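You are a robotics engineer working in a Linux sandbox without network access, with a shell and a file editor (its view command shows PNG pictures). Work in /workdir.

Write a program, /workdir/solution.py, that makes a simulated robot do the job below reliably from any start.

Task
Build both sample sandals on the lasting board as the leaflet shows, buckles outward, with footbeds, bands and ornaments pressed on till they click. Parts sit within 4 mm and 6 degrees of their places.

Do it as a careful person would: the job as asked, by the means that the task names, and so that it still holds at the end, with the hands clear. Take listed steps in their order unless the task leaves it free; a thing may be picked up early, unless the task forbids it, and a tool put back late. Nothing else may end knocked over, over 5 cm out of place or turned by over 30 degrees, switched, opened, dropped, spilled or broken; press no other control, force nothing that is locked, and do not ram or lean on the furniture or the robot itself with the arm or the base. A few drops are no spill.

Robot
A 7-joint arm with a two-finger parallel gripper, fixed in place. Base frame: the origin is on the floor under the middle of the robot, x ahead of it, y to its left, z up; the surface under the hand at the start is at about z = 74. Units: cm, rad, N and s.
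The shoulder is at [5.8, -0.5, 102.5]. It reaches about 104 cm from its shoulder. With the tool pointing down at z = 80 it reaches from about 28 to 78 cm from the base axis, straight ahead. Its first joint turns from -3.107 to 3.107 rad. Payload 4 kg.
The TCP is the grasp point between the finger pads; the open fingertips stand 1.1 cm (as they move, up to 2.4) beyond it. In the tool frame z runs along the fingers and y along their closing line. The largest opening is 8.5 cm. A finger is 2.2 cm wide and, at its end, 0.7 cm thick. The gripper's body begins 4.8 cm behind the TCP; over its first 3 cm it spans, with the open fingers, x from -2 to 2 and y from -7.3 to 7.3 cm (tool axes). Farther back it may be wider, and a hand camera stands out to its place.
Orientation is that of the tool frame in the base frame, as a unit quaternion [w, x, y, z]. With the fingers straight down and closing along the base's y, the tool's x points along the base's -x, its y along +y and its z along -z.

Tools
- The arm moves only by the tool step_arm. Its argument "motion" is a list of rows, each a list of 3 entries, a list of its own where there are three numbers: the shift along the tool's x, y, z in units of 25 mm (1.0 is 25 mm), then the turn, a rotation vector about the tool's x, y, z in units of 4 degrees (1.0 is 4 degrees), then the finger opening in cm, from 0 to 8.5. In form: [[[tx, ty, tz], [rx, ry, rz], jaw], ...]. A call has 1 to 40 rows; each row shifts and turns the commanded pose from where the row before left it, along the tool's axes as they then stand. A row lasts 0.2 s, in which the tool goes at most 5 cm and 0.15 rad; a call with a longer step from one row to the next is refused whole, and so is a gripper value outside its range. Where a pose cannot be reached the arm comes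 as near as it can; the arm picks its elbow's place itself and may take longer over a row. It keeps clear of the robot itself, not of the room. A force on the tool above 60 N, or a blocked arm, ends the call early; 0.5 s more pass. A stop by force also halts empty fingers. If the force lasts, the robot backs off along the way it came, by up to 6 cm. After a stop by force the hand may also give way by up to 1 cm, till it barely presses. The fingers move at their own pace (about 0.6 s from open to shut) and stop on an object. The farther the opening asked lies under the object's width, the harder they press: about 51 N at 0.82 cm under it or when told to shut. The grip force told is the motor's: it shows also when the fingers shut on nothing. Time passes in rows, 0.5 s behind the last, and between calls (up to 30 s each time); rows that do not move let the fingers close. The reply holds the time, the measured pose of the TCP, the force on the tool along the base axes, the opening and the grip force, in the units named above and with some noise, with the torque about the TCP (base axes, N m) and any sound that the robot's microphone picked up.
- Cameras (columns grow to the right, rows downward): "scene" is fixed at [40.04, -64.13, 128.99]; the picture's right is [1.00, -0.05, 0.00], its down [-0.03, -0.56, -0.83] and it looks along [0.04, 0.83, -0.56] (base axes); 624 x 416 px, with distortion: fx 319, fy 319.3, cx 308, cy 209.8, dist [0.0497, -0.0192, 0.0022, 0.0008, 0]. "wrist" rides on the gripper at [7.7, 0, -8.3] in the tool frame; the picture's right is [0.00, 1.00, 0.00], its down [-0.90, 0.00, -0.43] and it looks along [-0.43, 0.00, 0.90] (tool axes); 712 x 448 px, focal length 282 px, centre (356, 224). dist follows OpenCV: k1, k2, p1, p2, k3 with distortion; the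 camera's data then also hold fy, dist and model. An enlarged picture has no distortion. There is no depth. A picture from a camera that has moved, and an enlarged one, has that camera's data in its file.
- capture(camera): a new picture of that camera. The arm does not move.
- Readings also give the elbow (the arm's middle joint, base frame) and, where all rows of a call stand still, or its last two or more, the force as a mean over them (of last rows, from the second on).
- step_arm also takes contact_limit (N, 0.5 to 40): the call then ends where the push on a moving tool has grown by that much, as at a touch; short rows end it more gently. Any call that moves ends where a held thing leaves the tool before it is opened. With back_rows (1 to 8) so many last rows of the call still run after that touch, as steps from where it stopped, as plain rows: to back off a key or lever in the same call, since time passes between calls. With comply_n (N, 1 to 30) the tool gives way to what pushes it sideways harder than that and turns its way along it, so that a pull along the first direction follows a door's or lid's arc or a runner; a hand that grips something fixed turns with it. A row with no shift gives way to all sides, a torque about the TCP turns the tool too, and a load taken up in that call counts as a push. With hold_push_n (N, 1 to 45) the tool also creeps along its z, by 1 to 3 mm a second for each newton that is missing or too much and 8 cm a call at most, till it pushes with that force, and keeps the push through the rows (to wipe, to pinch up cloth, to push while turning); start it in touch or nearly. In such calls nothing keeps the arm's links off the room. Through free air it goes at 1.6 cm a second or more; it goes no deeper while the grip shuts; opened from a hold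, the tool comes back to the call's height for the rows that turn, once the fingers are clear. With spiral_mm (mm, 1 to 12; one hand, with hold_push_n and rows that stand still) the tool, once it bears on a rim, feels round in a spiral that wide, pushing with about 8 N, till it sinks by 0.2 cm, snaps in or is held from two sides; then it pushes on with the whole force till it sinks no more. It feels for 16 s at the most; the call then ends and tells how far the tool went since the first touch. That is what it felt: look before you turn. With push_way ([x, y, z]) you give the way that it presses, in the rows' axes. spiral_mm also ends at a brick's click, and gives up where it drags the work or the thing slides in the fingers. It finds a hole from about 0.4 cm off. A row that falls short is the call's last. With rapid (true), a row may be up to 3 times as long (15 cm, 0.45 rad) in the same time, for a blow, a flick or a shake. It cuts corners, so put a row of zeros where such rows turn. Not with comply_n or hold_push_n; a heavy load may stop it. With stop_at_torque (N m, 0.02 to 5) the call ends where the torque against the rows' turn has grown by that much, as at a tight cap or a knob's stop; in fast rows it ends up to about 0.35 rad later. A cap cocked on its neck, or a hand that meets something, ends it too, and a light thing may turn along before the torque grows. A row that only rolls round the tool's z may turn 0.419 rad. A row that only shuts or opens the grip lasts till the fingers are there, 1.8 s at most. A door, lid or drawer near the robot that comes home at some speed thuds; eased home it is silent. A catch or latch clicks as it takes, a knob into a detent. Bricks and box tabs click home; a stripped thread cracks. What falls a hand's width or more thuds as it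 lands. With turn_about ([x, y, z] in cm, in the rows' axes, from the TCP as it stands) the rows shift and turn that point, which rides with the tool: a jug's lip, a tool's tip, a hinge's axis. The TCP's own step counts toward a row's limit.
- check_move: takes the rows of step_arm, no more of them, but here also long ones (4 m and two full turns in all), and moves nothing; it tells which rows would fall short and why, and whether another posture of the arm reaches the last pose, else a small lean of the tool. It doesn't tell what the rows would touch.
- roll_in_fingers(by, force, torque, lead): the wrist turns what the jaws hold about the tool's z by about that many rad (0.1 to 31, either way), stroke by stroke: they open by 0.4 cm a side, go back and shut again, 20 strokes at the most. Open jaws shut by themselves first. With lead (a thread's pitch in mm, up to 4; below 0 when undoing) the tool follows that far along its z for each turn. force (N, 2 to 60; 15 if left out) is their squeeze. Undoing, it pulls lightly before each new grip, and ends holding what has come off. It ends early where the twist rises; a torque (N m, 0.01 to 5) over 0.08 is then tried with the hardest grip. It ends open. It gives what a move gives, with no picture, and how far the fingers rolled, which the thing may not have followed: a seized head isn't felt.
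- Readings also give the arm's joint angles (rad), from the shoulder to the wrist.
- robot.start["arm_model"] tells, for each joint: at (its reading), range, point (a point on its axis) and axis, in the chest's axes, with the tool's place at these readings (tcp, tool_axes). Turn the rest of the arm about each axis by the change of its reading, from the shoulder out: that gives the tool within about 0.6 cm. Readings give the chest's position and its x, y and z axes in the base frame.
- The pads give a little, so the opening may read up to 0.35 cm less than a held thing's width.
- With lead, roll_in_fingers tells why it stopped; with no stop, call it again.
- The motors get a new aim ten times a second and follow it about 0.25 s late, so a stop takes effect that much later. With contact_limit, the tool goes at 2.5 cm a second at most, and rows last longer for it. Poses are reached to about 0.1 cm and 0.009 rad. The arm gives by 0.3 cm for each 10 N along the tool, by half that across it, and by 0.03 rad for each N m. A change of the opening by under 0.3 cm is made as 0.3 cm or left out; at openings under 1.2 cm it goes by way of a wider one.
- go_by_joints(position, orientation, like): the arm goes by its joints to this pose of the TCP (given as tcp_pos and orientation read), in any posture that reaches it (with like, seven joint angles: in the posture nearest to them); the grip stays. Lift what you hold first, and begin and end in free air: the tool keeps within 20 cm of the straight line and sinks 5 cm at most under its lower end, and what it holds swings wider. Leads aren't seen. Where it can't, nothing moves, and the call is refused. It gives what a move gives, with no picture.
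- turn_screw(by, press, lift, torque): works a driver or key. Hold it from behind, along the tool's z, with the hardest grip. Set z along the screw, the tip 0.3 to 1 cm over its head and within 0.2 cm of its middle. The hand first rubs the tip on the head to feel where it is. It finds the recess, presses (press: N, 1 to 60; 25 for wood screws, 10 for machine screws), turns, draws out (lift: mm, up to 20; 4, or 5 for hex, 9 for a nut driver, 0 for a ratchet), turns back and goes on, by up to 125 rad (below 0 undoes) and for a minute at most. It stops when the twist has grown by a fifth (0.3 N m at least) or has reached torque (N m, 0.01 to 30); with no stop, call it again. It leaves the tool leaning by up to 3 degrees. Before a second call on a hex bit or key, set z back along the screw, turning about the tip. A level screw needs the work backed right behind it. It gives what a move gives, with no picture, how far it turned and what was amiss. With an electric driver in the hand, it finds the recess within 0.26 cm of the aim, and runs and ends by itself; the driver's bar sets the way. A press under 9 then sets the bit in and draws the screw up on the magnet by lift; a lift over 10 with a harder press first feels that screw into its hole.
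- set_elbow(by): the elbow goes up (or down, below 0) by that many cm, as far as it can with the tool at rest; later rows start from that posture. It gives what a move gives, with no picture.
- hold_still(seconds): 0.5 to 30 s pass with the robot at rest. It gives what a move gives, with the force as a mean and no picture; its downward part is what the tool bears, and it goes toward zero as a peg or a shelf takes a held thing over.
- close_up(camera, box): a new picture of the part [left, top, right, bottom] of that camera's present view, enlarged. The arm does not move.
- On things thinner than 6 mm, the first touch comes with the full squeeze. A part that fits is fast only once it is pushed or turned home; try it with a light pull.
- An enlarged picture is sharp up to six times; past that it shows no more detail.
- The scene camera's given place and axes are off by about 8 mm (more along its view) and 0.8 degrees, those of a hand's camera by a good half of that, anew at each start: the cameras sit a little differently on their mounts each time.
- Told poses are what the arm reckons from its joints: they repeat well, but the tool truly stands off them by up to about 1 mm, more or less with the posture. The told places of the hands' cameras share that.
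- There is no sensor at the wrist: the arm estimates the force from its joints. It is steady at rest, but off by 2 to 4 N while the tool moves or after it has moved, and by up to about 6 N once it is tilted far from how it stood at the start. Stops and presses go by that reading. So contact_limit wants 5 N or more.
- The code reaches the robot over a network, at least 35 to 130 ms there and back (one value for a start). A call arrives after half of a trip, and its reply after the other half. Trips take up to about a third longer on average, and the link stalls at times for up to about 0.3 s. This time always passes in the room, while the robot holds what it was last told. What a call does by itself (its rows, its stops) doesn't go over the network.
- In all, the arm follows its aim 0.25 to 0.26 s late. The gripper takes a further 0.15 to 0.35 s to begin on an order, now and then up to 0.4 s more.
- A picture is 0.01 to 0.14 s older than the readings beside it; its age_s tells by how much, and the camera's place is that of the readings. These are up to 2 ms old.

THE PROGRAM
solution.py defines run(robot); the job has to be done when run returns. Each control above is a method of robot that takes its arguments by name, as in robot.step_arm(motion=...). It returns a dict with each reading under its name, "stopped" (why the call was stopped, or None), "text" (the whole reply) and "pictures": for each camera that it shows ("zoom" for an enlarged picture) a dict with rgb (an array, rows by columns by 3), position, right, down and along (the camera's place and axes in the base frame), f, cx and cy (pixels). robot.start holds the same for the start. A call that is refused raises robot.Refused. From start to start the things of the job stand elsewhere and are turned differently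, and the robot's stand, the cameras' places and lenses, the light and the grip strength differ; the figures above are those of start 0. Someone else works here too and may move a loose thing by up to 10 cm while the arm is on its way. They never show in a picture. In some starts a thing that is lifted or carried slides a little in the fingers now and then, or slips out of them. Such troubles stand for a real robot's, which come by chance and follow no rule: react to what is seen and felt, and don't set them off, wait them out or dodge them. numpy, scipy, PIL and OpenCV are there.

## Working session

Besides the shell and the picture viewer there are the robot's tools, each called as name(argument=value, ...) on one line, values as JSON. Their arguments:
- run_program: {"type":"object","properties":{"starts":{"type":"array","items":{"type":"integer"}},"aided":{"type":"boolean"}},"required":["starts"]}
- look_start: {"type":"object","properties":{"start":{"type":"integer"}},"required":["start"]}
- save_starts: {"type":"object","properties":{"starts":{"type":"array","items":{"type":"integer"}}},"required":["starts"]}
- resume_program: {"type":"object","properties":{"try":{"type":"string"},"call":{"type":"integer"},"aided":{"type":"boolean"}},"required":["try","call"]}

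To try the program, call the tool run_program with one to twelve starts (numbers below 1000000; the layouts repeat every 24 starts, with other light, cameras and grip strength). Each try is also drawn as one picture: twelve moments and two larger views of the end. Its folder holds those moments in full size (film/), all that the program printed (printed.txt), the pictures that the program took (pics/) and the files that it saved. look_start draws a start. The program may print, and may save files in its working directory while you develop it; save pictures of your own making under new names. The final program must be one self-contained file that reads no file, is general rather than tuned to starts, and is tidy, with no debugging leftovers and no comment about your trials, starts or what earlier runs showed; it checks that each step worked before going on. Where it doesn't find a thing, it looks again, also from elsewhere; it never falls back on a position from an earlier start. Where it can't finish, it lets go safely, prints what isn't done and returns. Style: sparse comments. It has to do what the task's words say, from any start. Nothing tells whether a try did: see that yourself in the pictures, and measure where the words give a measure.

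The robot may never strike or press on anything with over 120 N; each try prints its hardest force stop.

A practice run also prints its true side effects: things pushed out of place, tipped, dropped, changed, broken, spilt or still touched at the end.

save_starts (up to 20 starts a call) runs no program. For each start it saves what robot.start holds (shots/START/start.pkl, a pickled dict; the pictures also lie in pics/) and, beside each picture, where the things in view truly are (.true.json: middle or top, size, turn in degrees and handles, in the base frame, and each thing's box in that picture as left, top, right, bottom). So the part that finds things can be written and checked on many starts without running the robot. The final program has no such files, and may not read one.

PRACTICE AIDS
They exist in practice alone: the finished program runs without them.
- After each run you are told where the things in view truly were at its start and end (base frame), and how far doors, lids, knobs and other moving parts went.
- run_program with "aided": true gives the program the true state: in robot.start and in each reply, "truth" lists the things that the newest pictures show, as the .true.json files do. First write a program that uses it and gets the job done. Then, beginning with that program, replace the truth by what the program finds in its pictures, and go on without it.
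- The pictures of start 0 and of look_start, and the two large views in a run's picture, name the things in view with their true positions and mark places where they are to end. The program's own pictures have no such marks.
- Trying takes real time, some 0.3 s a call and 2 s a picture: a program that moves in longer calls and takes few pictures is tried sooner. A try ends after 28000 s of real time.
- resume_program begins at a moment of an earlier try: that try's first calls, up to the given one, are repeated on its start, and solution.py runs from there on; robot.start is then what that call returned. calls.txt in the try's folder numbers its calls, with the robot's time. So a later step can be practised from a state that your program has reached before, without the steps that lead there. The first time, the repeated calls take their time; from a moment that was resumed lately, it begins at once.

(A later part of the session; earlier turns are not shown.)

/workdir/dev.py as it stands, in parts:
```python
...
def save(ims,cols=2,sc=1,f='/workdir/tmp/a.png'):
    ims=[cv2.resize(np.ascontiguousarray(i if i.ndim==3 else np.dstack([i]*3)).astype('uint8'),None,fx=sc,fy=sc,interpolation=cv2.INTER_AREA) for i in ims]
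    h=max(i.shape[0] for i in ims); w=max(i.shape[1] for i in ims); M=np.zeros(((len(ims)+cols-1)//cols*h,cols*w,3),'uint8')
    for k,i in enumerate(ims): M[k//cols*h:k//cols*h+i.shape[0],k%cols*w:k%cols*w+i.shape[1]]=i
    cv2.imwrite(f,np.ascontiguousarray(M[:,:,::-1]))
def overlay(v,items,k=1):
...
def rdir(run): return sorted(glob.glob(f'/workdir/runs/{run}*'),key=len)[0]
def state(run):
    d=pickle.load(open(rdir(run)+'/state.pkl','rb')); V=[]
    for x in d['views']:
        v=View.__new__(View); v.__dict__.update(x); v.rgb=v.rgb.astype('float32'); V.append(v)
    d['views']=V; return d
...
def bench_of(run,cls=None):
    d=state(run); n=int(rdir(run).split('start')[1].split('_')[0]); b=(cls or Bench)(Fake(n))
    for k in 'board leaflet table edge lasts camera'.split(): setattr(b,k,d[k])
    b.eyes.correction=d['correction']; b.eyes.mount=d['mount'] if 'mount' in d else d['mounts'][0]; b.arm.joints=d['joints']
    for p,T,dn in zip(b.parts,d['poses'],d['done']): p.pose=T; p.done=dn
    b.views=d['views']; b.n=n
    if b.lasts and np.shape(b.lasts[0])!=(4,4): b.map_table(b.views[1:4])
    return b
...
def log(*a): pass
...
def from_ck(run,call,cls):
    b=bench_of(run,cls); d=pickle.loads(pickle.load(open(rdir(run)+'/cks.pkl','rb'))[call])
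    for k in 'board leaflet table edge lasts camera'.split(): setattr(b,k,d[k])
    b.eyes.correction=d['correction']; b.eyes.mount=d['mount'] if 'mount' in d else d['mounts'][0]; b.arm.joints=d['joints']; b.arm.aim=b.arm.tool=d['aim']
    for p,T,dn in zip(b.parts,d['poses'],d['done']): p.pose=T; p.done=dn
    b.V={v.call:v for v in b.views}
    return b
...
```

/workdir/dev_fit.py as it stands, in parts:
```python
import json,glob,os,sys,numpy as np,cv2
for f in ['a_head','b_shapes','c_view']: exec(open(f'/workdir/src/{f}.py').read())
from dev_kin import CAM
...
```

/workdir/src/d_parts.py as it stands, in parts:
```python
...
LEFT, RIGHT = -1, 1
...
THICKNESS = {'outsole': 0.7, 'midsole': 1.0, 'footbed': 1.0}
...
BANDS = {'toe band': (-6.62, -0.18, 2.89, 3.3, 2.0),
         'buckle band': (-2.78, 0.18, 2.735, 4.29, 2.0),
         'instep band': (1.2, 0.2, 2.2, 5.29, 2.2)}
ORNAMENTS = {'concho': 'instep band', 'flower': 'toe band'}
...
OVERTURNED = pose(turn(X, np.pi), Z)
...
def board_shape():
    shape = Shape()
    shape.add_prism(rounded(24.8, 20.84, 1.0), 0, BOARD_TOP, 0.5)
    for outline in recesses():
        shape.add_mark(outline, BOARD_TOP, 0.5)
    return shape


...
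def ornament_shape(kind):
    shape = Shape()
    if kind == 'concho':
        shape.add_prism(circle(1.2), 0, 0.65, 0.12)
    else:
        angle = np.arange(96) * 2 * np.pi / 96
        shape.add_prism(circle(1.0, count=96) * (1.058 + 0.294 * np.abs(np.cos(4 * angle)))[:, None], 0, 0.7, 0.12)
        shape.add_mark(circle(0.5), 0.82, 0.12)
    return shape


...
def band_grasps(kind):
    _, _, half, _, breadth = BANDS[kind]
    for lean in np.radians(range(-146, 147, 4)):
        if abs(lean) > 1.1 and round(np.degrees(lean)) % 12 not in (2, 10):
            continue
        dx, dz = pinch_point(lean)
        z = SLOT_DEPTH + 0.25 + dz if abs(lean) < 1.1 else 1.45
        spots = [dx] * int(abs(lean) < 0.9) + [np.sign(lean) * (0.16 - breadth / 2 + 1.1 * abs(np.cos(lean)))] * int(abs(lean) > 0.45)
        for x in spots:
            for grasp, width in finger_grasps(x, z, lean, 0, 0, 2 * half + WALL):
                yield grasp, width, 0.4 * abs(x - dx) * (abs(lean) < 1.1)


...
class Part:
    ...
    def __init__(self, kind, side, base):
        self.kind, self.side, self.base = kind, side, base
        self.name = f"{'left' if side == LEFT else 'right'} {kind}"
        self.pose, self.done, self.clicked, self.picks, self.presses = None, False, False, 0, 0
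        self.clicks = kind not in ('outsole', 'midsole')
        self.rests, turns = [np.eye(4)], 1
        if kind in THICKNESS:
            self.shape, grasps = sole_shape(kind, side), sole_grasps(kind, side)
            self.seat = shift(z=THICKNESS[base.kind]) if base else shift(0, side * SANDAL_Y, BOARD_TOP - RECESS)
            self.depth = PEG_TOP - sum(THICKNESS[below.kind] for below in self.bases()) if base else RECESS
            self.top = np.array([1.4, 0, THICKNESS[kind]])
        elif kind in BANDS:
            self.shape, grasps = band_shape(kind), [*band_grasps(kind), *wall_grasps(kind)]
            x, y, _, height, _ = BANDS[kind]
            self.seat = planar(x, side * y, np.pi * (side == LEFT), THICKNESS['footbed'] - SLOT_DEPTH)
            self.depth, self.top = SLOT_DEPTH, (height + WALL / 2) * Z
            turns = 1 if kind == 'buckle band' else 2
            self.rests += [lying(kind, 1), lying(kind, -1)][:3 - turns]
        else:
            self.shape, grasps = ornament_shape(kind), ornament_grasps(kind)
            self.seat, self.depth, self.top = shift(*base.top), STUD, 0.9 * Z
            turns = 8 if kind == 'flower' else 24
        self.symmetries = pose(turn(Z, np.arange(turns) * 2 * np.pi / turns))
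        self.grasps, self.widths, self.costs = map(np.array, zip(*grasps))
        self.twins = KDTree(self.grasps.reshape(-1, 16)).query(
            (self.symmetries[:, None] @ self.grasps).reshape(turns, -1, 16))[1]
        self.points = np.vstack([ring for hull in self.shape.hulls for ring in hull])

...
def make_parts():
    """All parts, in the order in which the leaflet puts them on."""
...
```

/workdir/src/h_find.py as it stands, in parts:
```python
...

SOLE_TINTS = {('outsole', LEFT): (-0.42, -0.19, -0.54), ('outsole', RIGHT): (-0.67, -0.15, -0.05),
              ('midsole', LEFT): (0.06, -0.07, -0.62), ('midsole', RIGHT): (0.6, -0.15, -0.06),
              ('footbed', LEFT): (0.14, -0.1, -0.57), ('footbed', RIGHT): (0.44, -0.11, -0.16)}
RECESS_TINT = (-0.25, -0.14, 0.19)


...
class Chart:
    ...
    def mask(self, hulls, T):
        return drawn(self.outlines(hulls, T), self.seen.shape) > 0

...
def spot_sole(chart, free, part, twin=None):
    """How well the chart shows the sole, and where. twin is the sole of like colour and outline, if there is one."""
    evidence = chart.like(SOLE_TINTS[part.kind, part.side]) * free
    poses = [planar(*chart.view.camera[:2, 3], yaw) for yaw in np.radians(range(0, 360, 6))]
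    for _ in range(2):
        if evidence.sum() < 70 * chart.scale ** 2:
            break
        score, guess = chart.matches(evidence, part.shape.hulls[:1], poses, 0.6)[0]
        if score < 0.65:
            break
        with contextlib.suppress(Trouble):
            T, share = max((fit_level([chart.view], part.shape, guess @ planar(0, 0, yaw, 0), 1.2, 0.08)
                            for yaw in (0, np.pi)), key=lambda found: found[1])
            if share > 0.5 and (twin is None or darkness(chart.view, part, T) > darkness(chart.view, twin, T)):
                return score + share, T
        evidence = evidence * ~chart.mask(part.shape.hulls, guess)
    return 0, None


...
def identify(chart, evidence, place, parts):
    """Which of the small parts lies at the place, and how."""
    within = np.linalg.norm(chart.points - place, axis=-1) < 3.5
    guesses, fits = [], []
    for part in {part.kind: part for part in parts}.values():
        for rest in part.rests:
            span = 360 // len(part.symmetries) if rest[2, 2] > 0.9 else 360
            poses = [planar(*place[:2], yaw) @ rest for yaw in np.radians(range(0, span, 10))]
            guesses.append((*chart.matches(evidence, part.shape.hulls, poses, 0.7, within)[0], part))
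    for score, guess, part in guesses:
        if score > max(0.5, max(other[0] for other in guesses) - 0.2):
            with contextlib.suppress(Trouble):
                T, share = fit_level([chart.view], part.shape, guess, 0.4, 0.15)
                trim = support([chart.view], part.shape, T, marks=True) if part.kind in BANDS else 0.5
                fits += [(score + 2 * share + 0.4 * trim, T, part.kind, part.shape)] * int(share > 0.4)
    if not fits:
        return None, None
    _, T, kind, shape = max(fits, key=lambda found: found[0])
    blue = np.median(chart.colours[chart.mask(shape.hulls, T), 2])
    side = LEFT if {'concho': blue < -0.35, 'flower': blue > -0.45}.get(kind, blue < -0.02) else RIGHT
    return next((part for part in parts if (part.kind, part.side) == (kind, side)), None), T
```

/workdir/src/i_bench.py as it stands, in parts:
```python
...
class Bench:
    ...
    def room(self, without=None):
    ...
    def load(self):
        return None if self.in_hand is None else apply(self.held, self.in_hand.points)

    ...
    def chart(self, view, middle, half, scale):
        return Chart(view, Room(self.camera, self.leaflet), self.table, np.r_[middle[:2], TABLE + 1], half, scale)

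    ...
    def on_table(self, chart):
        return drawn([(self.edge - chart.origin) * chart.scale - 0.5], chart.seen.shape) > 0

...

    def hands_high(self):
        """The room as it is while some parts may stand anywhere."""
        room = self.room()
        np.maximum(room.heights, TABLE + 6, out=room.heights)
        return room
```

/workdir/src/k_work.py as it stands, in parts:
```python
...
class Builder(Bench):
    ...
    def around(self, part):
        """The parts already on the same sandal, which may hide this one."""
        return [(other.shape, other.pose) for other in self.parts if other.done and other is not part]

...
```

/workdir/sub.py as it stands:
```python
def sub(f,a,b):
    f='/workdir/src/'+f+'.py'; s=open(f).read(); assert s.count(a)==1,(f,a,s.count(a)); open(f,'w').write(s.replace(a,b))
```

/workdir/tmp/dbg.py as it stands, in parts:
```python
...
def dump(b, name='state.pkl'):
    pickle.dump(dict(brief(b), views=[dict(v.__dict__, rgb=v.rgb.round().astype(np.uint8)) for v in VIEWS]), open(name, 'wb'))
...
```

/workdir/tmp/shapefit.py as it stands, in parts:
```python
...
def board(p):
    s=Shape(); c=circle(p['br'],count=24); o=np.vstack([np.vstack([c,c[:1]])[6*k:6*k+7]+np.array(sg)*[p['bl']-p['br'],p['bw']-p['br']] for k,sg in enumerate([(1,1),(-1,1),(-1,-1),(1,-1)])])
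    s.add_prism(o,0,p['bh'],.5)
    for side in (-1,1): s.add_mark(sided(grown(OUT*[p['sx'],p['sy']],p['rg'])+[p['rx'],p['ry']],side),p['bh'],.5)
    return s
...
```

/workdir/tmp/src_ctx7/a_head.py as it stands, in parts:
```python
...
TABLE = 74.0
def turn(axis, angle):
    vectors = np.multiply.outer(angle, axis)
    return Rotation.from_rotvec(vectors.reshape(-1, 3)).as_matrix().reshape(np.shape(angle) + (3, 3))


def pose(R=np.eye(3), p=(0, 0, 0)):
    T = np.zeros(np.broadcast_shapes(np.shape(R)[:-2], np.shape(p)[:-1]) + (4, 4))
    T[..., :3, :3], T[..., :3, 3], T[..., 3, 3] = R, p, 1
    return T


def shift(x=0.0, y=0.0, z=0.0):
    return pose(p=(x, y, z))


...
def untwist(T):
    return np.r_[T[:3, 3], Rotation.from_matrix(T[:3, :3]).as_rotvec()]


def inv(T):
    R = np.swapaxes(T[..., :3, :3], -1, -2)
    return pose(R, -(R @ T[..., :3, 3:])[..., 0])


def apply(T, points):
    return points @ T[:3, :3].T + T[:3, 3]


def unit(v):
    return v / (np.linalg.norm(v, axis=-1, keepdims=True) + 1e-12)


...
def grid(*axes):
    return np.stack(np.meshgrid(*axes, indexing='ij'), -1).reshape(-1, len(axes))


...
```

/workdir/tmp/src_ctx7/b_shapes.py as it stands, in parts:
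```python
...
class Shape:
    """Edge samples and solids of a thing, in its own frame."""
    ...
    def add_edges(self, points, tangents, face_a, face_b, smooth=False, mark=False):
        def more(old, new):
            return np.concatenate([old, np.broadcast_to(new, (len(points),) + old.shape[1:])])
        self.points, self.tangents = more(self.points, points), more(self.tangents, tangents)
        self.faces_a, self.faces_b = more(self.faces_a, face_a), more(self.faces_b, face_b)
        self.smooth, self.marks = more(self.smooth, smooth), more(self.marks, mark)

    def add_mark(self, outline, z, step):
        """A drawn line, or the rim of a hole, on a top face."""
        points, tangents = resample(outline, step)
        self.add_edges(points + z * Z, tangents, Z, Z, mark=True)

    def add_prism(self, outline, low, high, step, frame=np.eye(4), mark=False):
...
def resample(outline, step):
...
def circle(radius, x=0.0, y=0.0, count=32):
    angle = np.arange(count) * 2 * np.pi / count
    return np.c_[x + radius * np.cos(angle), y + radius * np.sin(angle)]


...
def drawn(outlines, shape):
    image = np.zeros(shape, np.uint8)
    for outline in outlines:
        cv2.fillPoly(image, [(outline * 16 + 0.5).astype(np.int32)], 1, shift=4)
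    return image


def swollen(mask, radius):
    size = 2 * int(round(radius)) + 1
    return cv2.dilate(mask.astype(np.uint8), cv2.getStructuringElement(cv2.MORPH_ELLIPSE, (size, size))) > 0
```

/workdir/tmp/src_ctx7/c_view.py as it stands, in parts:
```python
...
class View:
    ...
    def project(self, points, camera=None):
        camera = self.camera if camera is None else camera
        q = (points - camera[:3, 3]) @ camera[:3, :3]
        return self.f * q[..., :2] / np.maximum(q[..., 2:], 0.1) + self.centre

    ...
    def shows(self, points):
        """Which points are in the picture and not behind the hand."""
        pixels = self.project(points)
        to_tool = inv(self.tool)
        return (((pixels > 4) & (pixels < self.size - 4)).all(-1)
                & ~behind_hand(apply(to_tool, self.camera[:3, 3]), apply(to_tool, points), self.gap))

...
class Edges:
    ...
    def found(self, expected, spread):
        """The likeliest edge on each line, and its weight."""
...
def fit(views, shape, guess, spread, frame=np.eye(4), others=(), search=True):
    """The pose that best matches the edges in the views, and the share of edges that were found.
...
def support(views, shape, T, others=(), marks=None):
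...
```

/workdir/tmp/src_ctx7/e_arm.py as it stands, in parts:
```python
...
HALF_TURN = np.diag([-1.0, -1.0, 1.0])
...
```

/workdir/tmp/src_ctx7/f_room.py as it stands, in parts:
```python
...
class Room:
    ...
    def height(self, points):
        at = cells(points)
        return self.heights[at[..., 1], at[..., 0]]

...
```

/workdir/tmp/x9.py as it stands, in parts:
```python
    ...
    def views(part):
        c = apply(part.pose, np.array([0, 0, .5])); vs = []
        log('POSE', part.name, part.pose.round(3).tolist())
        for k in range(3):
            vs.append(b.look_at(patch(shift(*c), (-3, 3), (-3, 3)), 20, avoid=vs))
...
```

View /workdir/tmp/a.png

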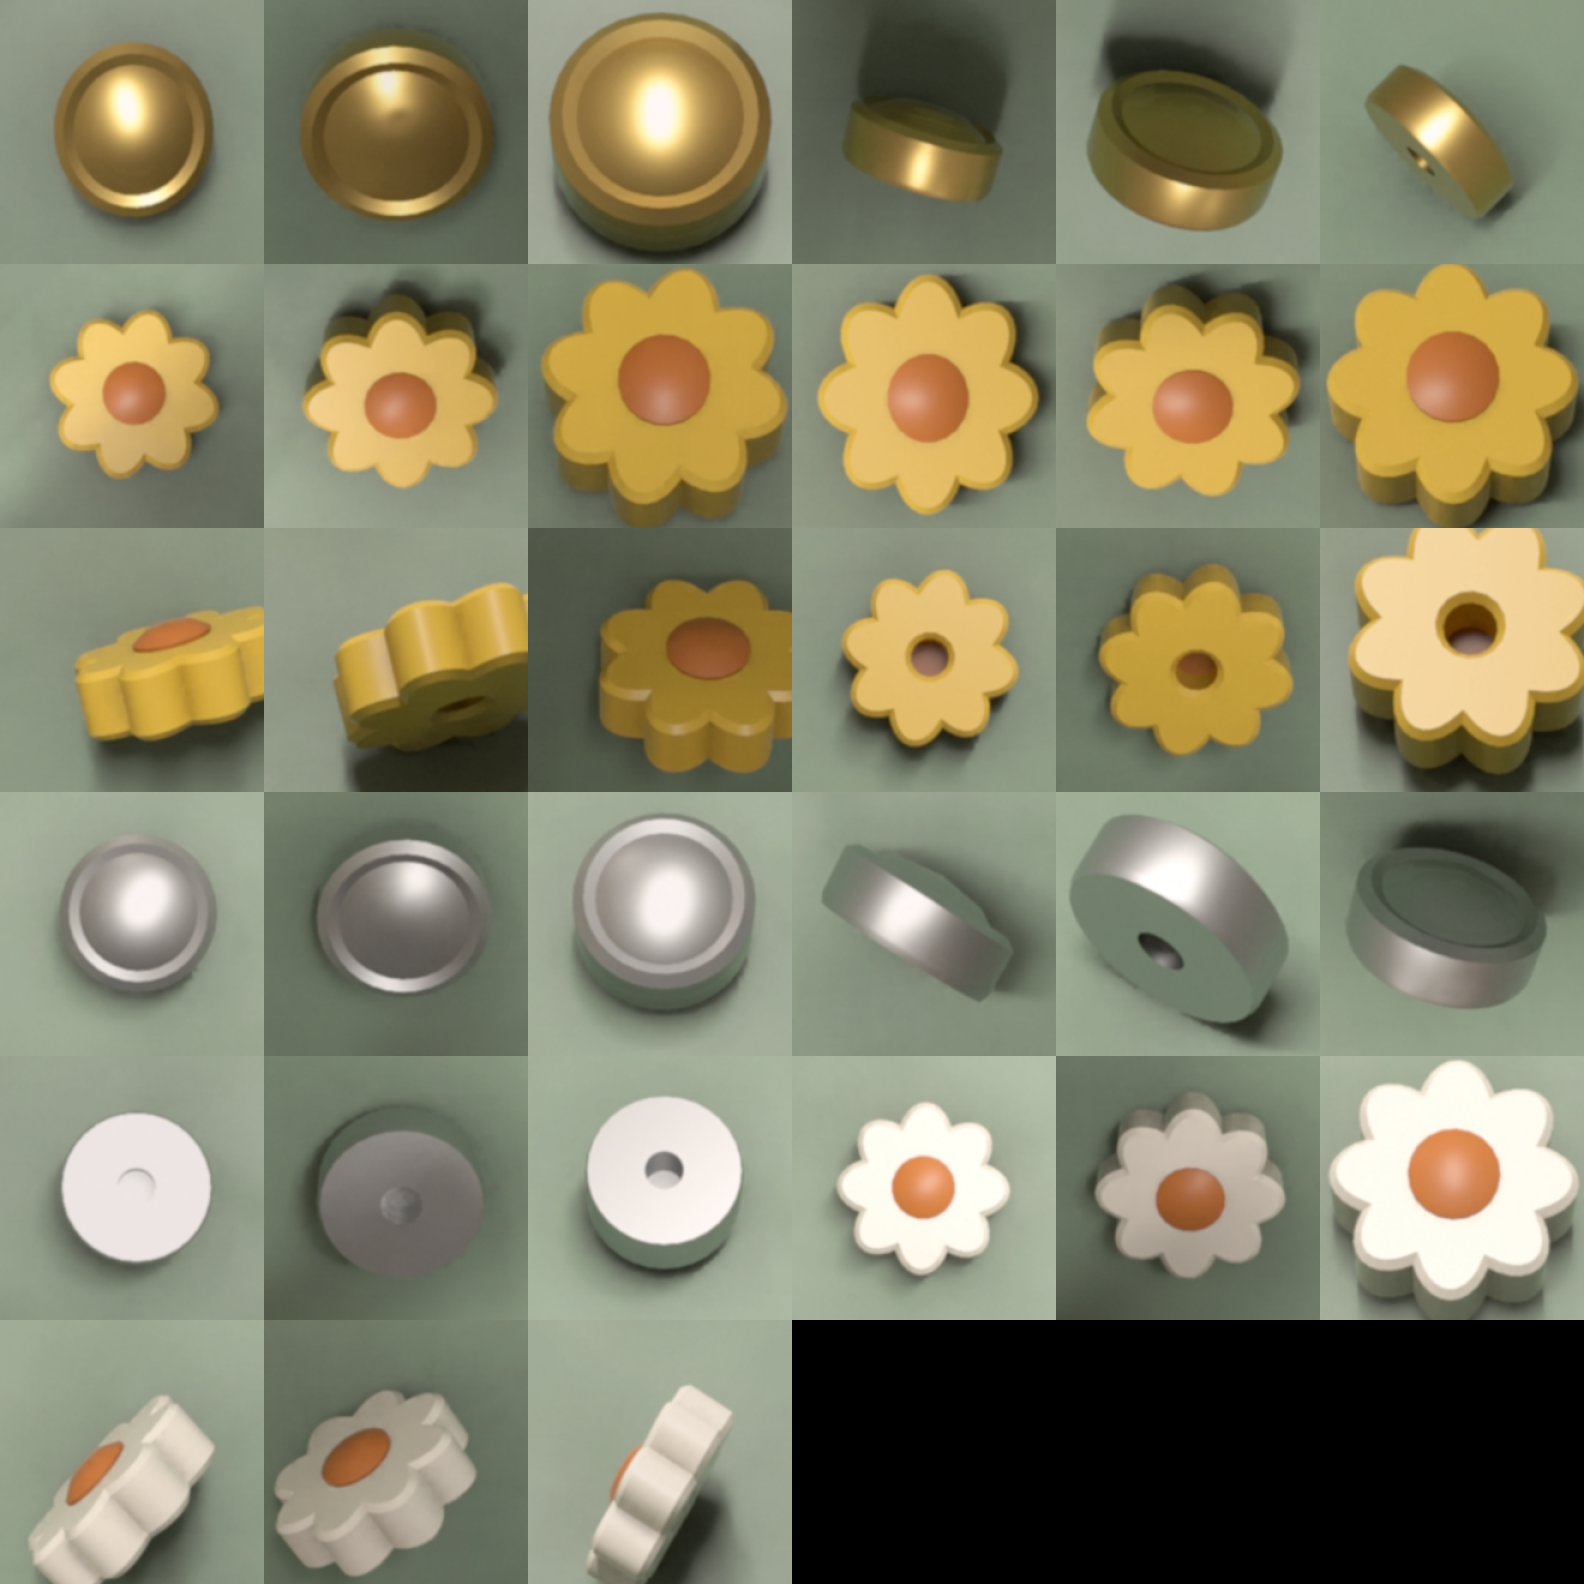

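```bash
cd /workdir
cat > tmp/t1.py <<'E'
exec(open('dev.py').read())
import collections
S=collections.defaultdict(list)
for run in ['027_start17','027_start18','027_start24','027_start26','027_start27','027_start29','027_start30']:
    c=pickle.load(open(rdir(run)+'/cks.pkl','rb')); b=from_ck(run,min(c),Builder)
    for v in b.views:
        if v.call>min(c) or v.call<18: continue
        for p in b.parts:
            if p.kind in THICKNESS or p.pose is None or not v.shows(apply(p.pose,p.points)).all(): continue
            ch=b.chart(v,p.pose[:3,3],7,10); m=cv2.erode(ch.mask(p.shape.hulls,p.pose).astype('uint8'),np.ones((3,3)))>0
            S[(p.kind if p.kind in ORNAMENTS else 'band'),p.side].append(ch.colours[m])
    v=b.views[-1]; b=bench_of(run,Builder)
    for v in b.views[-2:]:
        ch=b.chart(v,b.board[:3,3],18,8); m=ch.mask(b.board_shape.hulls,b.board)
        ms={p:ch.mask(p.shape.hulls,p.pose) for p in b.parts}
        S['board',0].append(ch.colours[m&~swollen(np.any(list(ms.values()),0),3)&ch.seen])
        for p in b.parts[4:6]: S['footbed',p.side].append(ch.colours[ms[p]&~swollen(np.any([ms[q] for q in b.parts[6:]],0),3)&ch.seen])
for k,v in S.items():
    v=np.vstack(v); print(k,*[np.percentile(v[:,i],[5,25,50,75,95]).round(2) for i in range(3)])
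E
python3 tmp/t1.py
cat > tmp/t2.py <<'E'
exec(open('dev.py').read())
import re
d=state('030_start24'); V={v.call:v for v in d['views']}
P={p.name:p for p in make_parts()}; data=[]
for l in open('runs/030_start24/log.txt'):
    m=re.match(r'\[(\d+)\] POSE (\w+ \w+) (.*)',l)
    if m:
        T=np.array(eval(m[3])); u,_,vt=np.linalg.svd(T[:3,:3]); T[:3,:3]=u@vt; vs=[V[c] for c in sorted(V) if c>int(m[1])][:3]; p=P[m[2]]
        T2,s=max((fit(vs,p.shape,T@pose(turn(Z,a)),[.4,.4,.4,.15,.15,.3]) for a in (0,.39)),key=lambda f:f[1]); print(m[1],m[2],untwist(inv(T)@T2).round(2),round(s,2)); data.append((p,T2,vs))
pickle.dump([(p.name,T,[v.call for v in vs]) for p,T,vs in data],open('tmp/orn.pkl','wb'))
for kind,face,rs,zs in (('concho',Z,np.arange(.86,1.12,.03),(.66,.72,.78)),('concho',-Z,np.arange(.24,.42,.03),(0,)),('flower',-Z,np.arange(.24,.42,.03),(0,))):
    for z in zs:
        out=[]
        for r in rs:
            sh=Shape(); pts,tg=resample(circle(r),.05); sh.add_edges(pts+z*Z,tg,face,face); ss=[]
            for p,T,vs in data:
                for v in vs:
                    if p.kind==kind and unit(apply(inv(T),v.camera[:3,3]))@face>.3: ss.append(support([v],sh,T))
            out.append(np.mean(ss))
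        print(kind,face[2],z,np.round(out,2))
E
python3 tmp/t2.py
```

```text
('flower', 1) [-0.39  0.04  0.19  0.29  0.35] [-0.16  0.    0.06  0.15  0.25] [-1.36 -1.13 -0.89 -0.72 -0.59]
('flower', -1) [-0.33  0.36  0.51  0.56  0.62] [-0.19 -0.15 -0.14 -0.14 -0.11] [-1.24 -0.09 -0.06 -0.05  0.01]
('band', 1) [-1.09 -0.68 -0.48 -0.35 -0.23] [-0.22 -0.21 -0.19 -0.11 -0.02] [0.04 0.25 0.31 0.37 0.46]
('concho', 1) [-0.55 -0.32 -0.12  0.19  0.56] [-0.16 -0.16 -0.15 -0.14 -0.12] [-0.05 -0.03 -0.01  0.01  0.05]
('band', -1) [-1.23 -0.69 -0.49 -0.33 -0.1 ] [-0.66 -0.46 -0.39 -0.29 -0.07] [-1.05 -0.69 -0.55 -0.46 -0.35]
('concho', -1) [-0.86 -0.68 -0.45 -0.05  0.59] [-0.05  0.06  0.07  0.09  0.13] [-1.07 -0.94 -0.89 -0.81 -0.2 ]
('board', 0) [-0.22  0.12  0.32  0.44  0.57] [-0.16 -0.16 -0.15 -0.15 -0.13] [0.   0.02 0.03 0.04 0.05]
('footbed', -1) [-0.61 -0.1   0.03  0.09  0.14] [-0.13 -0.11 -0.1  -0.09 -0.08] [-0.56 -0.53 -0.51 -0.48 -0.39]
('footbed', 1) [-0.35  0.34  0.41  0.46  0.51] [-0.14 -0.13 -0.12 -0.12 -0.1 ] [-0.22 -0.19 -0.17 -0.15 -0.07]
388 left concho [ 0.   -0.01 -0.04 -0.02  0.01  0.04] 0.87
408 left concho [ 0.01 -0.01 -0.17  0.01  0.03 -0.05] 0.61
414 right flower [-0.06 -0.01 -0.01  0.    0.    0.78] 0.97
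437 right flower [ 0.01 -0.03  0.06 -0.01  0.01  0.76] 0.82
460 right flower [ 0.49  0.15 -0.24  0.02  0.    0.48] 0.62
480 right flower [-0.15 -0.03  0.39 -0.   -0.01  0.46] 0.7
486 right concho [ 0.   -0.01 -0.04  0.02  0.02  0.01] 0.59
514 right concho [-0.09  0.03  0.13  0.    0.01 -0.01] 0.79
538 right concho [-0.07  0.01  0.03 -0.03  0.06  0.38] 0.68
544 left flower [0.01 0.01 0.01 0.01 0.01 0.  ] 0.97
566 left flower [-0.23  0.05 -0.27 -0.01 -0.02  0.07] 0.41
concho 1.0 0.66 [0.41 0.58 0.62 0.47 0.41 0.37 0.46 0.47 0.37]
concho 1.0 0.72 [0.4  0.6  0.62 0.43 0.41 0.45 0.61 0.59 0.4 ]
concho 1.0 0.78 [0.36 0.53 0.51 0.37 0.42 0.52 0.66 0.65 0.47]
concho -1.0 0 [0.48 0.56 0.57 0.53 0.19 0.06]
flower -1.0 0 [0.37 0.55 0.56 0.51 0.41 0.34]
```

```bash
cd /workdir; python3 - <<'E'
from sub import sub
sub('b_shapes','''    def add_mark(self, outline, z, step):
        """A drawn line, or the rim of a hole, on a top face."""
        points, tangents = resample(outline, step)
        self.add_edges(points + z * Z, tangents, Z, Z, mark=True)
''','''    def add_mark(self, outline, z, step, face=Z):
        """A drawn line, or the rim of a hole, on a level face."""
        points, tangents = resample(outline, step)
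        self.add_edges(points + z * Z, tangents, face, face, mark=True)
''')
sub('d_parts','''        shape.add_prism(circle(1.2), 0, 0.65, 0.12)
''','''        shape.add_prism(circle(1.2), 0, 0.65, 0.12)
        shape.add_mark(circle(0.92), 0.7, 0.2)
''')
sub('d_parts','''        shape.add_mark(circle(0.5), 0.82, 0.12)
''','''        shape.add_mark(circle(0.5), 0.82, 0.12)
    shape.add_mark(circle(0.29), 0, 0.1, -Z)
''')
sub('d_parts','''            turns = 8 if kind == 'flower' else 24
''','''            turns = 8 if kind == 'flower' else 24
            self.rests += [pose(turn(Y, -np.pi / 2), (0.5, 0, self.shape.points[:, 0].max()))]
''')
sub('d_parts','''np.vstack([ring for hull in self.shape.hulls for ring in hull])''','''np.vstack([self.top, *(ring for hull in self.shape.hulls for ring in hull)])''')
sub('d_parts','''STUD, 0.9 * Z''','''STUD, Z''')
sub('d_parts','''    for lean in np.radians(range(-146, 147, 4)):''','''    for lean in np.radians(range(-178, 179, 4)):''')
sub('h_find','''SOLE_TINTS = {('outsole', LEFT): (-0.42, -0.19, -0.54), ('outsole', RIGHT): (-0.67, -0.15, -0.05),
              ('midsole', LEFT): (0.06, -0.07, -0.62), ('midsole', RIGHT): (0.6, -0.15, -0.06),
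              ('footbed', LEFT): (0.14, -0.1, -0.57), ('footbed', RIGHT): (0.44, -0.11, -0.16)}
RECESS_TINT = (-0.25, -0.14, 0.19)
''','''TINTS = {'outsole': [(-0.42, -0.19, -0.54), (-0.67, -0.15, -0.05)],
         'midsole': [(0.06, -0.07, -0.62), (0.6, -0.15, -0.06)],
         'footbed': [(0.14, -0.1, -0.57), (0.44, -0.11, -0.16)],
         'band': [(-0.49, -0.42, -0.58), (-0.48, -0.19, 0.31)],
         'concho': [(-0.45, 0.07, -0.89), (-0.12, -0.15, -0.02)],
         'flower': [(0.51, -0.14, -0.05), (0.19, 0.09, -0.95)]}
BOARD_TINT, RECESS_TINT, LAST_TINT = (0.3, -0.15, 0.03), (-0.25, -0.14, 0.19), (0.2, 0.15, -1.1)


def tint_of(part):
    return TINTS[part.kind.split()[-1]][part.side == RIGHT]
''')
sub('h_find','SOLE_TINTS[part.kind, part.side]','tint_of(part)')
sub('h_find','''        for rest in part.rests:
''','''        for rest in part.rests[:3 if part.kind in BANDS else 1]:
''')
E
cat > src/hh_fallen.py <<'E'


# ---------------------------------------------------------------- finding a part that has fallen

def hue_gap(a, b):
    return np.linalg.norm(np.subtract(a, b)[..., 1:] * (2.5, 1), axis=-1)


class Clues:
    """What a chart shows of a part's colour, and of edges, that the known things do not account for.

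    things: the shape, pose and colour of each known thing, the low ones first.
    """

    def __init__(self, chart, tint, things):
        self.chart, scale = chart, chart.scale
        tolerance = 0.1 + 0.35 * hue_gap(tint, BOARD_TINT)
        alike, lines = np.zeros((2, *chart.seen.shape), np.uint8)
        for shape, T, other in things:
            outlines = chart.outlines(shape.hulls, T)
            alike[drawn(outlines, alike.shape) > 0] = hue_gap(other, tint) < 1.3 * tolerance
            cv2.polylines(lines, [np.round(outline).astype(np.int32) for outline in outlines], True, 1)
        alike, clear = swollen(alike, 0.3 * scale), ~swollen(~chart.seen, 0.3 * scale)
        coloured = cv2.medianBlur((hue_gap(chart.colours, tint) < tolerance).astype(np.uint8), 3) > 0
        edges = cv2.Canny(np.clip(128 + 100 * chart.colours, 0, 255).astype(np.uint8), 30, 70) > 0
        edges &= clear & ~swollen(lines, 0.25 * scale)
        self.signs = coloured & clear & (~alike | swollen(edges, 0.15 * scale))
        self.blind = (coloured & alike) | ~clear
        self.to_signs, self.to_edges = (cv2.distanceTransform((~mask).astype(np.uint8), cv2.DIST_L2, 3) / scale
                                        for mask in (self.signs, edges))

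    def at(self, image, points):
        pixels = np.clip((self.chart.pixels(points) + 0.5).astype(np.int32), 0, len(image) - 1)
        return image[pixels[..., 1], pixels[..., 0]]

    def density(self, points, size):
        return self.at(cv2.GaussianBlur(self.signs.astype(np.float32), (0, 0), size / 4 * self.chart.scale), points)

    def agreement(self, blur):
        colour, edge = (1 / (1 + (distance / blur) ** 2) for distance in (self.to_signs, self.to_edges))
        return np.maximum(colour, 0.6 * self.blind) + 0.6 * edge


def likely_poses(clues, room, part, place, size):
    """Tumbles the part about the place till it agrees with the clues; returns the best of the different outcomes."""
    random = np.random.default_rng(0)
    points = part.shape.points[~part.shape.marks]
    middle = points.mean(0)
    points = points[random.permutation(len(points))[:70]] - middle
    R, p = Rotation.from_quat(random.normal(size=(1500, 4))).as_matrix(), place + random.normal(0, size / 12, (1500, 3))

    def rating(R, p, images):
        world = points @ np.swapaxes(R, 1, 2) + p[:, None]
        sunk = np.clip(room.height(world) - world[..., 2] - 0.15, 0, 0.5)
        return (np.mean([c.at(image, world) for c, image in zip(clues, images)], 0) - sunk).mean(1)

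    for blur, keep in zip(np.geomspace(size / 6, 0.07, 5), (600, 250, 120, 80, 80)):
        images = [c.agreement(blur) for c in clues]
        score = rating(R, p, images)
        for _ in range(12000 // len(p) + 8):
            steps = random.normal(size=(2, len(p), 3)) * random.uniform(0.1, 1, (2, len(p), 1)) * blur
            new_R, new_p = Rotation.from_rotvec(steps[0] * 2.5 / size).as_matrix() @ R, p + steps[1]
            new_score = rating(new_R, new_p, images)
            better = new_score > score
            R[better], p[better], score[better] = new_R[better], new_p[better], new_score[better]
        best = np.argsort(-score)[:keep]
        R, p = R[best], p[best]
    poses = []
    for T in pose(R, p) @ shift(*-middle):
        if len(poses) < 4 and all(mismatch(part, T, other).max() > 0.3 for other in poses):
            poses.append(T)
    return poses


def mismatch(part, A, B):
    """How far apart two poses of a part are at most: sideways, and in height."""
    errors = [np.abs(apply(A, part.points) - apply(B @ turned, part.points)) for turned in part.symmetries]
    return np.array(min((np.linalg.norm(error[:, :2], axis=1).max(), error[:, 2].max()) for error in errors))


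def spot_fallen(clues, room, part, place, others):
    """The pose of a part that may lie any way round near the place, and how well it fits."""
    views, size = [c.chart.view for c in clues], np.ptp(part.points, axis=0).max()
    across = np.arange(-3 - size / 4, 3.1 + size / 4, 0.3)
    spots = grid(place[0] + across, place[1] + across, np.arange(TABLE + 0.5, TABLE + 10, 0.3))
    density = np.sort([c.density(spots, size) for c in clues], 0)[:-1].prod(0)
    density *= np.abs(spots[:, 2] - room.height(spots) - 1.5) < 3
    middle = shift(*part.shape.points.mean(0))
    other_way = OVERTURNED @ shift(z=0.3) if part.kind in ORNAMENTS else pose(HALF_TURN)
    fits = [(None, 0, 0)]
    for guess in likely_poses(clues, room, part, spots[density.argmax()], size):
        for T in [guess, guess @ other_way][:1 + (part.kind in (*ORNAMENTS, 'buckle band'))]:
            with contextlib.suppress(Trouble):
                T, share = fit(views, part.shape, T, [0.2] * 3 + [0.4 / size] * 3, middle, others)
                fits.append((T, share, share + 0.5 * support(views, part.shape, T, others, marks=True)))
    return max(fits, key=lambda found: found[2])[:2]
E
python3 - <<'E'
from sub import sub
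sub('i_bench','''    def hands_high(self):''','''    def clues(self, view, part, middle, half, scale):
        things = [(self.board_shape, self.board, BOARD_TINT), *((self.last_shape, T, LAST_TINT) for T in self.lasts),
                  *((other.shape, other.pose, tint_of(other)) for other in self.parts if other.pose is not None)]
        chart = self.chart(view, middle, half, scale)
        chart.seen &= self.on_table(chart)
        return Clues(chart, tint_of(part), things)

    def hands_high(self):''')
E
cat > tmp/t2.py <<'E'
exec(open('dev.py').read())
b=bench_of('030_start24',Builder); V={v.call:v for v in b.views}; ims=[]
for name,T,calls in pickle.load(open('tmp/orn.pkl','rb')):
    part=[p for p in b.parts if p.name==name][0]; old=part.pose; part.pose=None; t=time.time()
    place=T[:3,3]+[1,-1,0]; cl=[b.clues(V[c],part,place,9,12) for c in calls]
    F,s=spot_fallen(cl,b.room(),part,place,b.around(part)); print(name,'true up',T[2,2].round(1),'found',F[2,2].round(2),(F[:3,2]@T[:3,2]).round(2),(F[:3,3]-T[:3,3]).round(2),round(s,2),round(support([V[c] for c in calls],part.shape,F,marks=True),2),round(time.time()-t,1))
    part.pose=old
    for c in calls:
        v=V[c]; q=v.project(apply(F,np.array([[0,0,.5]])))[0].astype(int); im=np.pad(overlay(v,[(part.shape,F)]),((110,110),(110,110),(0,0))); ims.append(im[q[1]:q[1]+220,q[0]:q[0]+220])
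save(ims,6,1.2)
E
python3 tmp/t2.py
```

```text
left concho true up 1.0 found 1.0 1.0 [0.03 0.05 0.1 ] 0.89 0.83 3.7
left concho true up 0.0 found 0.16 0.99 [-0.01 -0.12 -0.09] 0.73 0.73 2.3
right flower true up 1.0 found 1.0 1.0 [ 0.   -0.01  0.01] 0.97 0.99 4.3
right flower true up 1.0 found 1.0 1.0 [-0.01 -0.02 -0.02] 0.82 0.81 3.9
right flower true up 0.0 found 0.2 0.98 [ 0.02  0.13 -0.03] 0.83 0.86 4.3
right flower true up -1.0 found -1.0 1.0 [-0.08  0.1   0.29] 0.76 0.78 4.1
right concho true up 1.0 found -0.09 -0.06 [-0.07  0.58  0.92] 0.4 0.39 3.4
right concho true up -0.0 found 0.0 1.0 [-0.04  0.   -0.08] 0.72 0.88 3.5
right concho true up -1.0 found 0.19 -0.13 [ 0.14 -0.23 -0.05] 0.27 0.09 3.2
left flower true up 1.0 found 1.0 1.0 [0. 0. 0.] 0.96 0.94 4.0
left flower true up -0.0 found 0.17 0.98 [-0.32 -0.03 -0.11] 0.8 0.66 4.2
```

View /workdir/tmp/a.png

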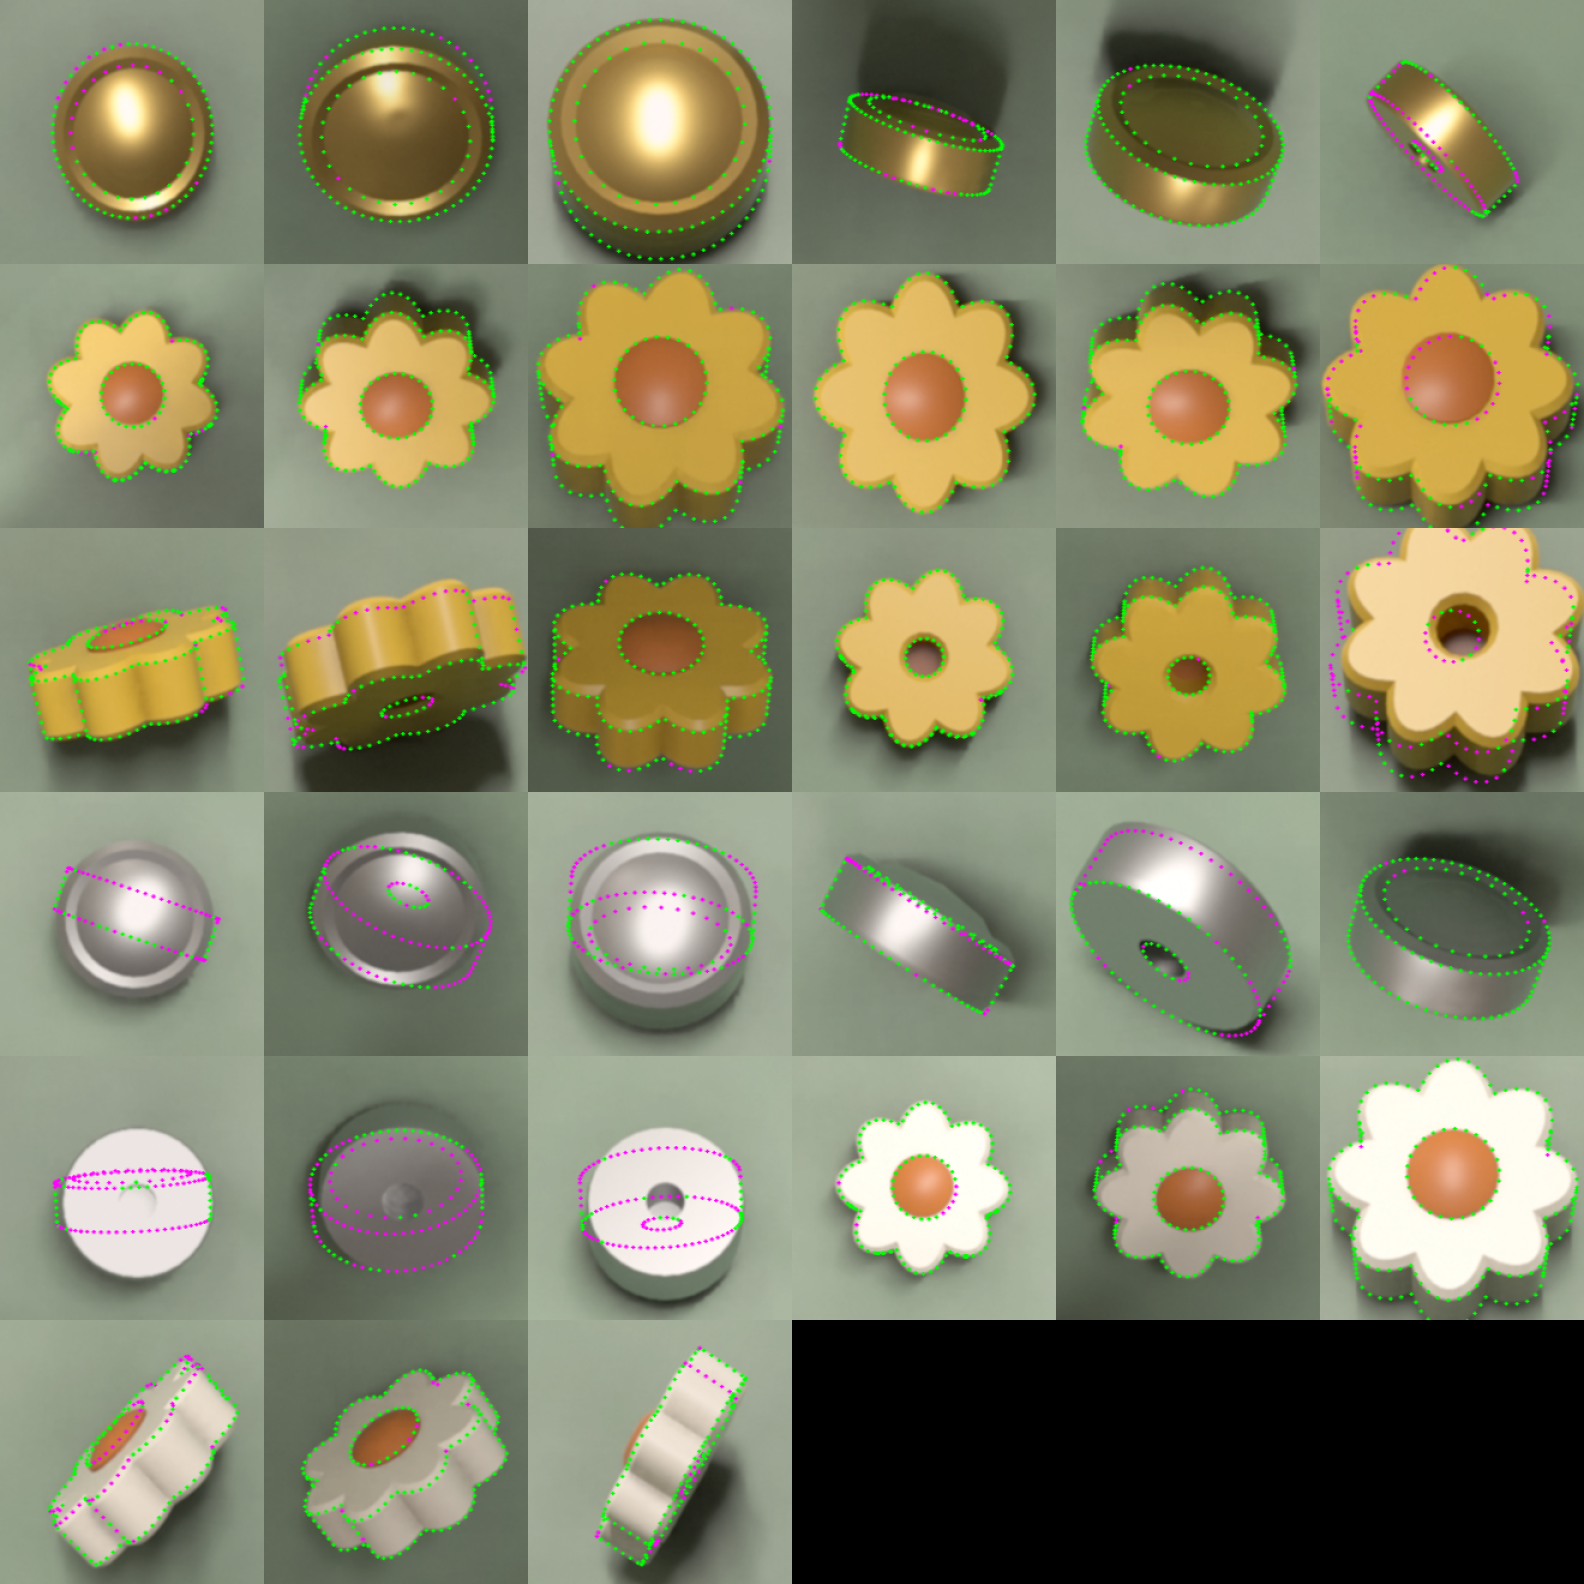

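```bash
cd /workdir; python3 - <<'E'
s=open('src/hh_fallen.py').read()
a=s.index('    def agreement'); b=s.index('def mismatch')
s=s[:a]+'''    def agreement(self, blur):
        colour, edge = (1 / (1 + (distance / blur) ** 2) for distance in (self.to_signs, self.to_edges))
        return np.maximum(colour, 0.6 * self.blind) + edge


def likely_poses(clues, room, part, place, size, count=300):
    """Tumbles the part about the place till it agrees with the clues; returns the best of the different outcomes."""
    random = np.random.default_rng(0)
    middle = part.shape.points.mean(0)
    points = random.permutation(part.shape.points[~part.shape.marks])[:70] - middle
    R = Rotation.from_quat(random.normal(size=(count, 4))).as_matrix()
    p = place + random.normal(0, size / 12, (count, 3))

    def rating(R, p, images):
        world = points @ np.swapaxes(R, 1, 2) + p[:, None]
        sunk = np.clip(room.height(world) - world[..., 2] - 0.15, 0, 0.5)
        return (np.mean([c.at(image, world) for c, image in zip(clues, images)], 0) - sunk).mean(1)

    for blur in np.geomspace(size / 10, 0.08, 4):
        images = [c.agreement(blur) for c in clues]
        score = rating(R, p, images)
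        for _ in range(70):
            steps = random.normal(size=(2, count, 3)) * random.uniform(0.1, 1.2, (2, count, 1)) * blur
            new_R, new_p = Rotation.from_rotvec(steps[0] * 2.5 / size).as_matrix() @ R, p + steps[1]
            new_score = rating(new_R, new_p, images)
            better = new_score > score
            R[better], p[better], score[better] = new_R[better], new_p[better], new_score[better]
    poses = []
    for T in (pose(R, p) @ shift(*-middle))[np.argsort(-score)]:
        if len(poses) < 6 and all(mismatch(part, T, other).max() > 0.5 for other in poses):
            poses.append(T)
    return poses


'''+s[b:]
a=s.index('    fits = [(None, 0, 0)]')
s=s[:a]+'''    fits = [(None, 0, 0)]
    for guess in likely_poses(clues, room, part, spots[density.argmax()], size):
        for T in [guess, guess @ other_way][:1 + (part.kind in (*ORNAMENTS, 'buckle band'))]:
            with contextlib.suppress(Trouble):
                T = fit(views, part.shape, T, [0.2] * 3 + [0.4 / size] * 3, middle, others)[0]
                # Each view sees it a little elsewhere.
                alone = [fit([view], part.shape, T, [0.1] * 3 + [0.01] * 3, middle, others, False) for view in views]
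                share = np.mean([share for _, share in alone])
                marks = np.mean([support([view], part.shape, S, others, True) for view, (S, _) in zip(views, alone)])
                fits.append((T, share, share + 0.5 * marks))
    log('fallen', *[(round(T[2, 2], 2), round(a, 2), round(b, 2)) for T, a, b in sorted(fits[1:], key=lambda f: -f[2])[:6]])  #DEV
    return max(fits, key=lambda found: found[2])[:2]
'''
open('src/hh_fallen.py','w').write(s)
E
sed -i '1a def log(*a): print("   ",*[tuple(map(float,x)) if isinstance(x,tuple) else x for x in a])' tmp/t2.py; python3 tmp/t2.py
```

```text
    fallen (1.0, 0.95, 1.42) (1.0, 0.94, 1.41) (0.99, 0.8, 1.18) (-1.0, 0.87, 1.12) (-1.0, 0.86, 1.1) (-0.98, 0.7, 0.92)
left concho true up 1.0 found 1.0 1.0 [-0.01  0.06  0.09] 0.95 0.83 6.3
    fallen (0.16, 0.83, 1.29) (0.16, 0.76, 1.13) (-0.16, 0.75, 0.85) (-0.17, 0.67, 0.78) (0.48, 0.18, 0.35) (-0.53, 0.18, 0.34)
left concho true up 0.0 found 0.16 0.99 [-0.02 -0.07 -0.19] 0.83 0.64 4.1
    fallen (1.0, 0.99, 1.49) (1.0, 0.98, 1.48) (1.0, 0.98, 1.48) (1.0, 0.97, 1.47) (0.99, 0.91, 1.36) (-1.0, 0.88, 0.91)
right flower true up 1.0 found 1.0 1.0 [0. 0. 0.] 0.99 0.99 8.0
    fallen (1.0, 0.99, 1.49) (1.0, 0.99, 1.49) (1.0, 0.99, 1.49) (1.0, 0.98, 1.48) (-1.0, 0.87, 0.87) (-1.0, 0.86, 0.86)
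right flower true up 1.0 found 1.0 1.0 [-0.02 -0.01 -0.  ] 0.99 0.83 8.0
    fallen (0.2, 0.85, 1.27) (0.19, 0.84, 1.21) (-0.19, 0.77, 0.95) (-0.15, 0.76, 0.92) (-0.17, 0.45, 0.69) (0.29, 0.43, 0.63)
right flower true up 0.0 found 0.2 0.98 [ 0.02  0.13 -0.04] 0.85 0.84 8.8
    fallen (-1.0, 0.83, 1.27) (-1.0, 0.81, 1.25) (-1.0, 0.81, 1.24) (-0.99, 0.72, 1.11) (-0.99, 0.68, 1.08) (-0.97, 0.57, 0.82)
right flower true up -1.0 found -1.0 1.0 [-0.08  0.1   0.32] 0.83 0.76 9.0
    fallen (0.92, 0.53, 0.74) (0.88, 0.58, 0.7) (-0.89, 0.59, 0.68) (0.81, 0.48, 0.66) (0.82, 0.46, 0.65) (-0.82, 0.47, 0.6)
right concho true up 1.0 found 0.92 0.91 [-0.01  0.19  0.17] 0.53 0.43 6.6
    fallen (0.01, 0.78, 1.23) (-0.02, 0.64, 0.9) (-0.02, 0.68, 0.84) (-0.01, 0.67, 0.84) (0.14, 0.53, 0.78) (0.16, 0.49, 0.74)
right concho true up -0.0 found 0.01 1.0 [-0.04  0.   -0.08] 0.78 0.86 7.0
    fallen (-0.84, 0.49, 0.64) (-0.9, 0.54, 0.57) (-0.86, 0.51, 0.56) (0.91, 0.5, 0.51) (0.85, 0.48, 0.5) (-0.9, 0.42, 0.49)
right concho true up -1.0 found -0.84 0.81 [-0.15  0.19 -0.07] 0.49 0.33 6.7
    fallen (1.0, 0.99, 1.49) (1.0, 0.98, 1.48) (0.99, 0.79, 1.16) (0.99, 0.76, 1.09) (-1.0, 0.87, 0.87) (-1.0, 0.85, 0.86)
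left flower true up 1.0 found 1.0 1.0 [0. 0. 0.] 0.99 0.95 8.3
    fallen (0.18, 0.81, 1.11) (0.18, 0.8, 1.1) (-0.18, 0.81, 1.08) (0.18, 0.76, 1.08) (-0.18, 0.8, 1.06) (0.17, 0.57, 0.92)
left flower true up -0.0 found 0.18 0.98 [-0.31 -0.03 -0.08] 0.81 0.66 7.9
```

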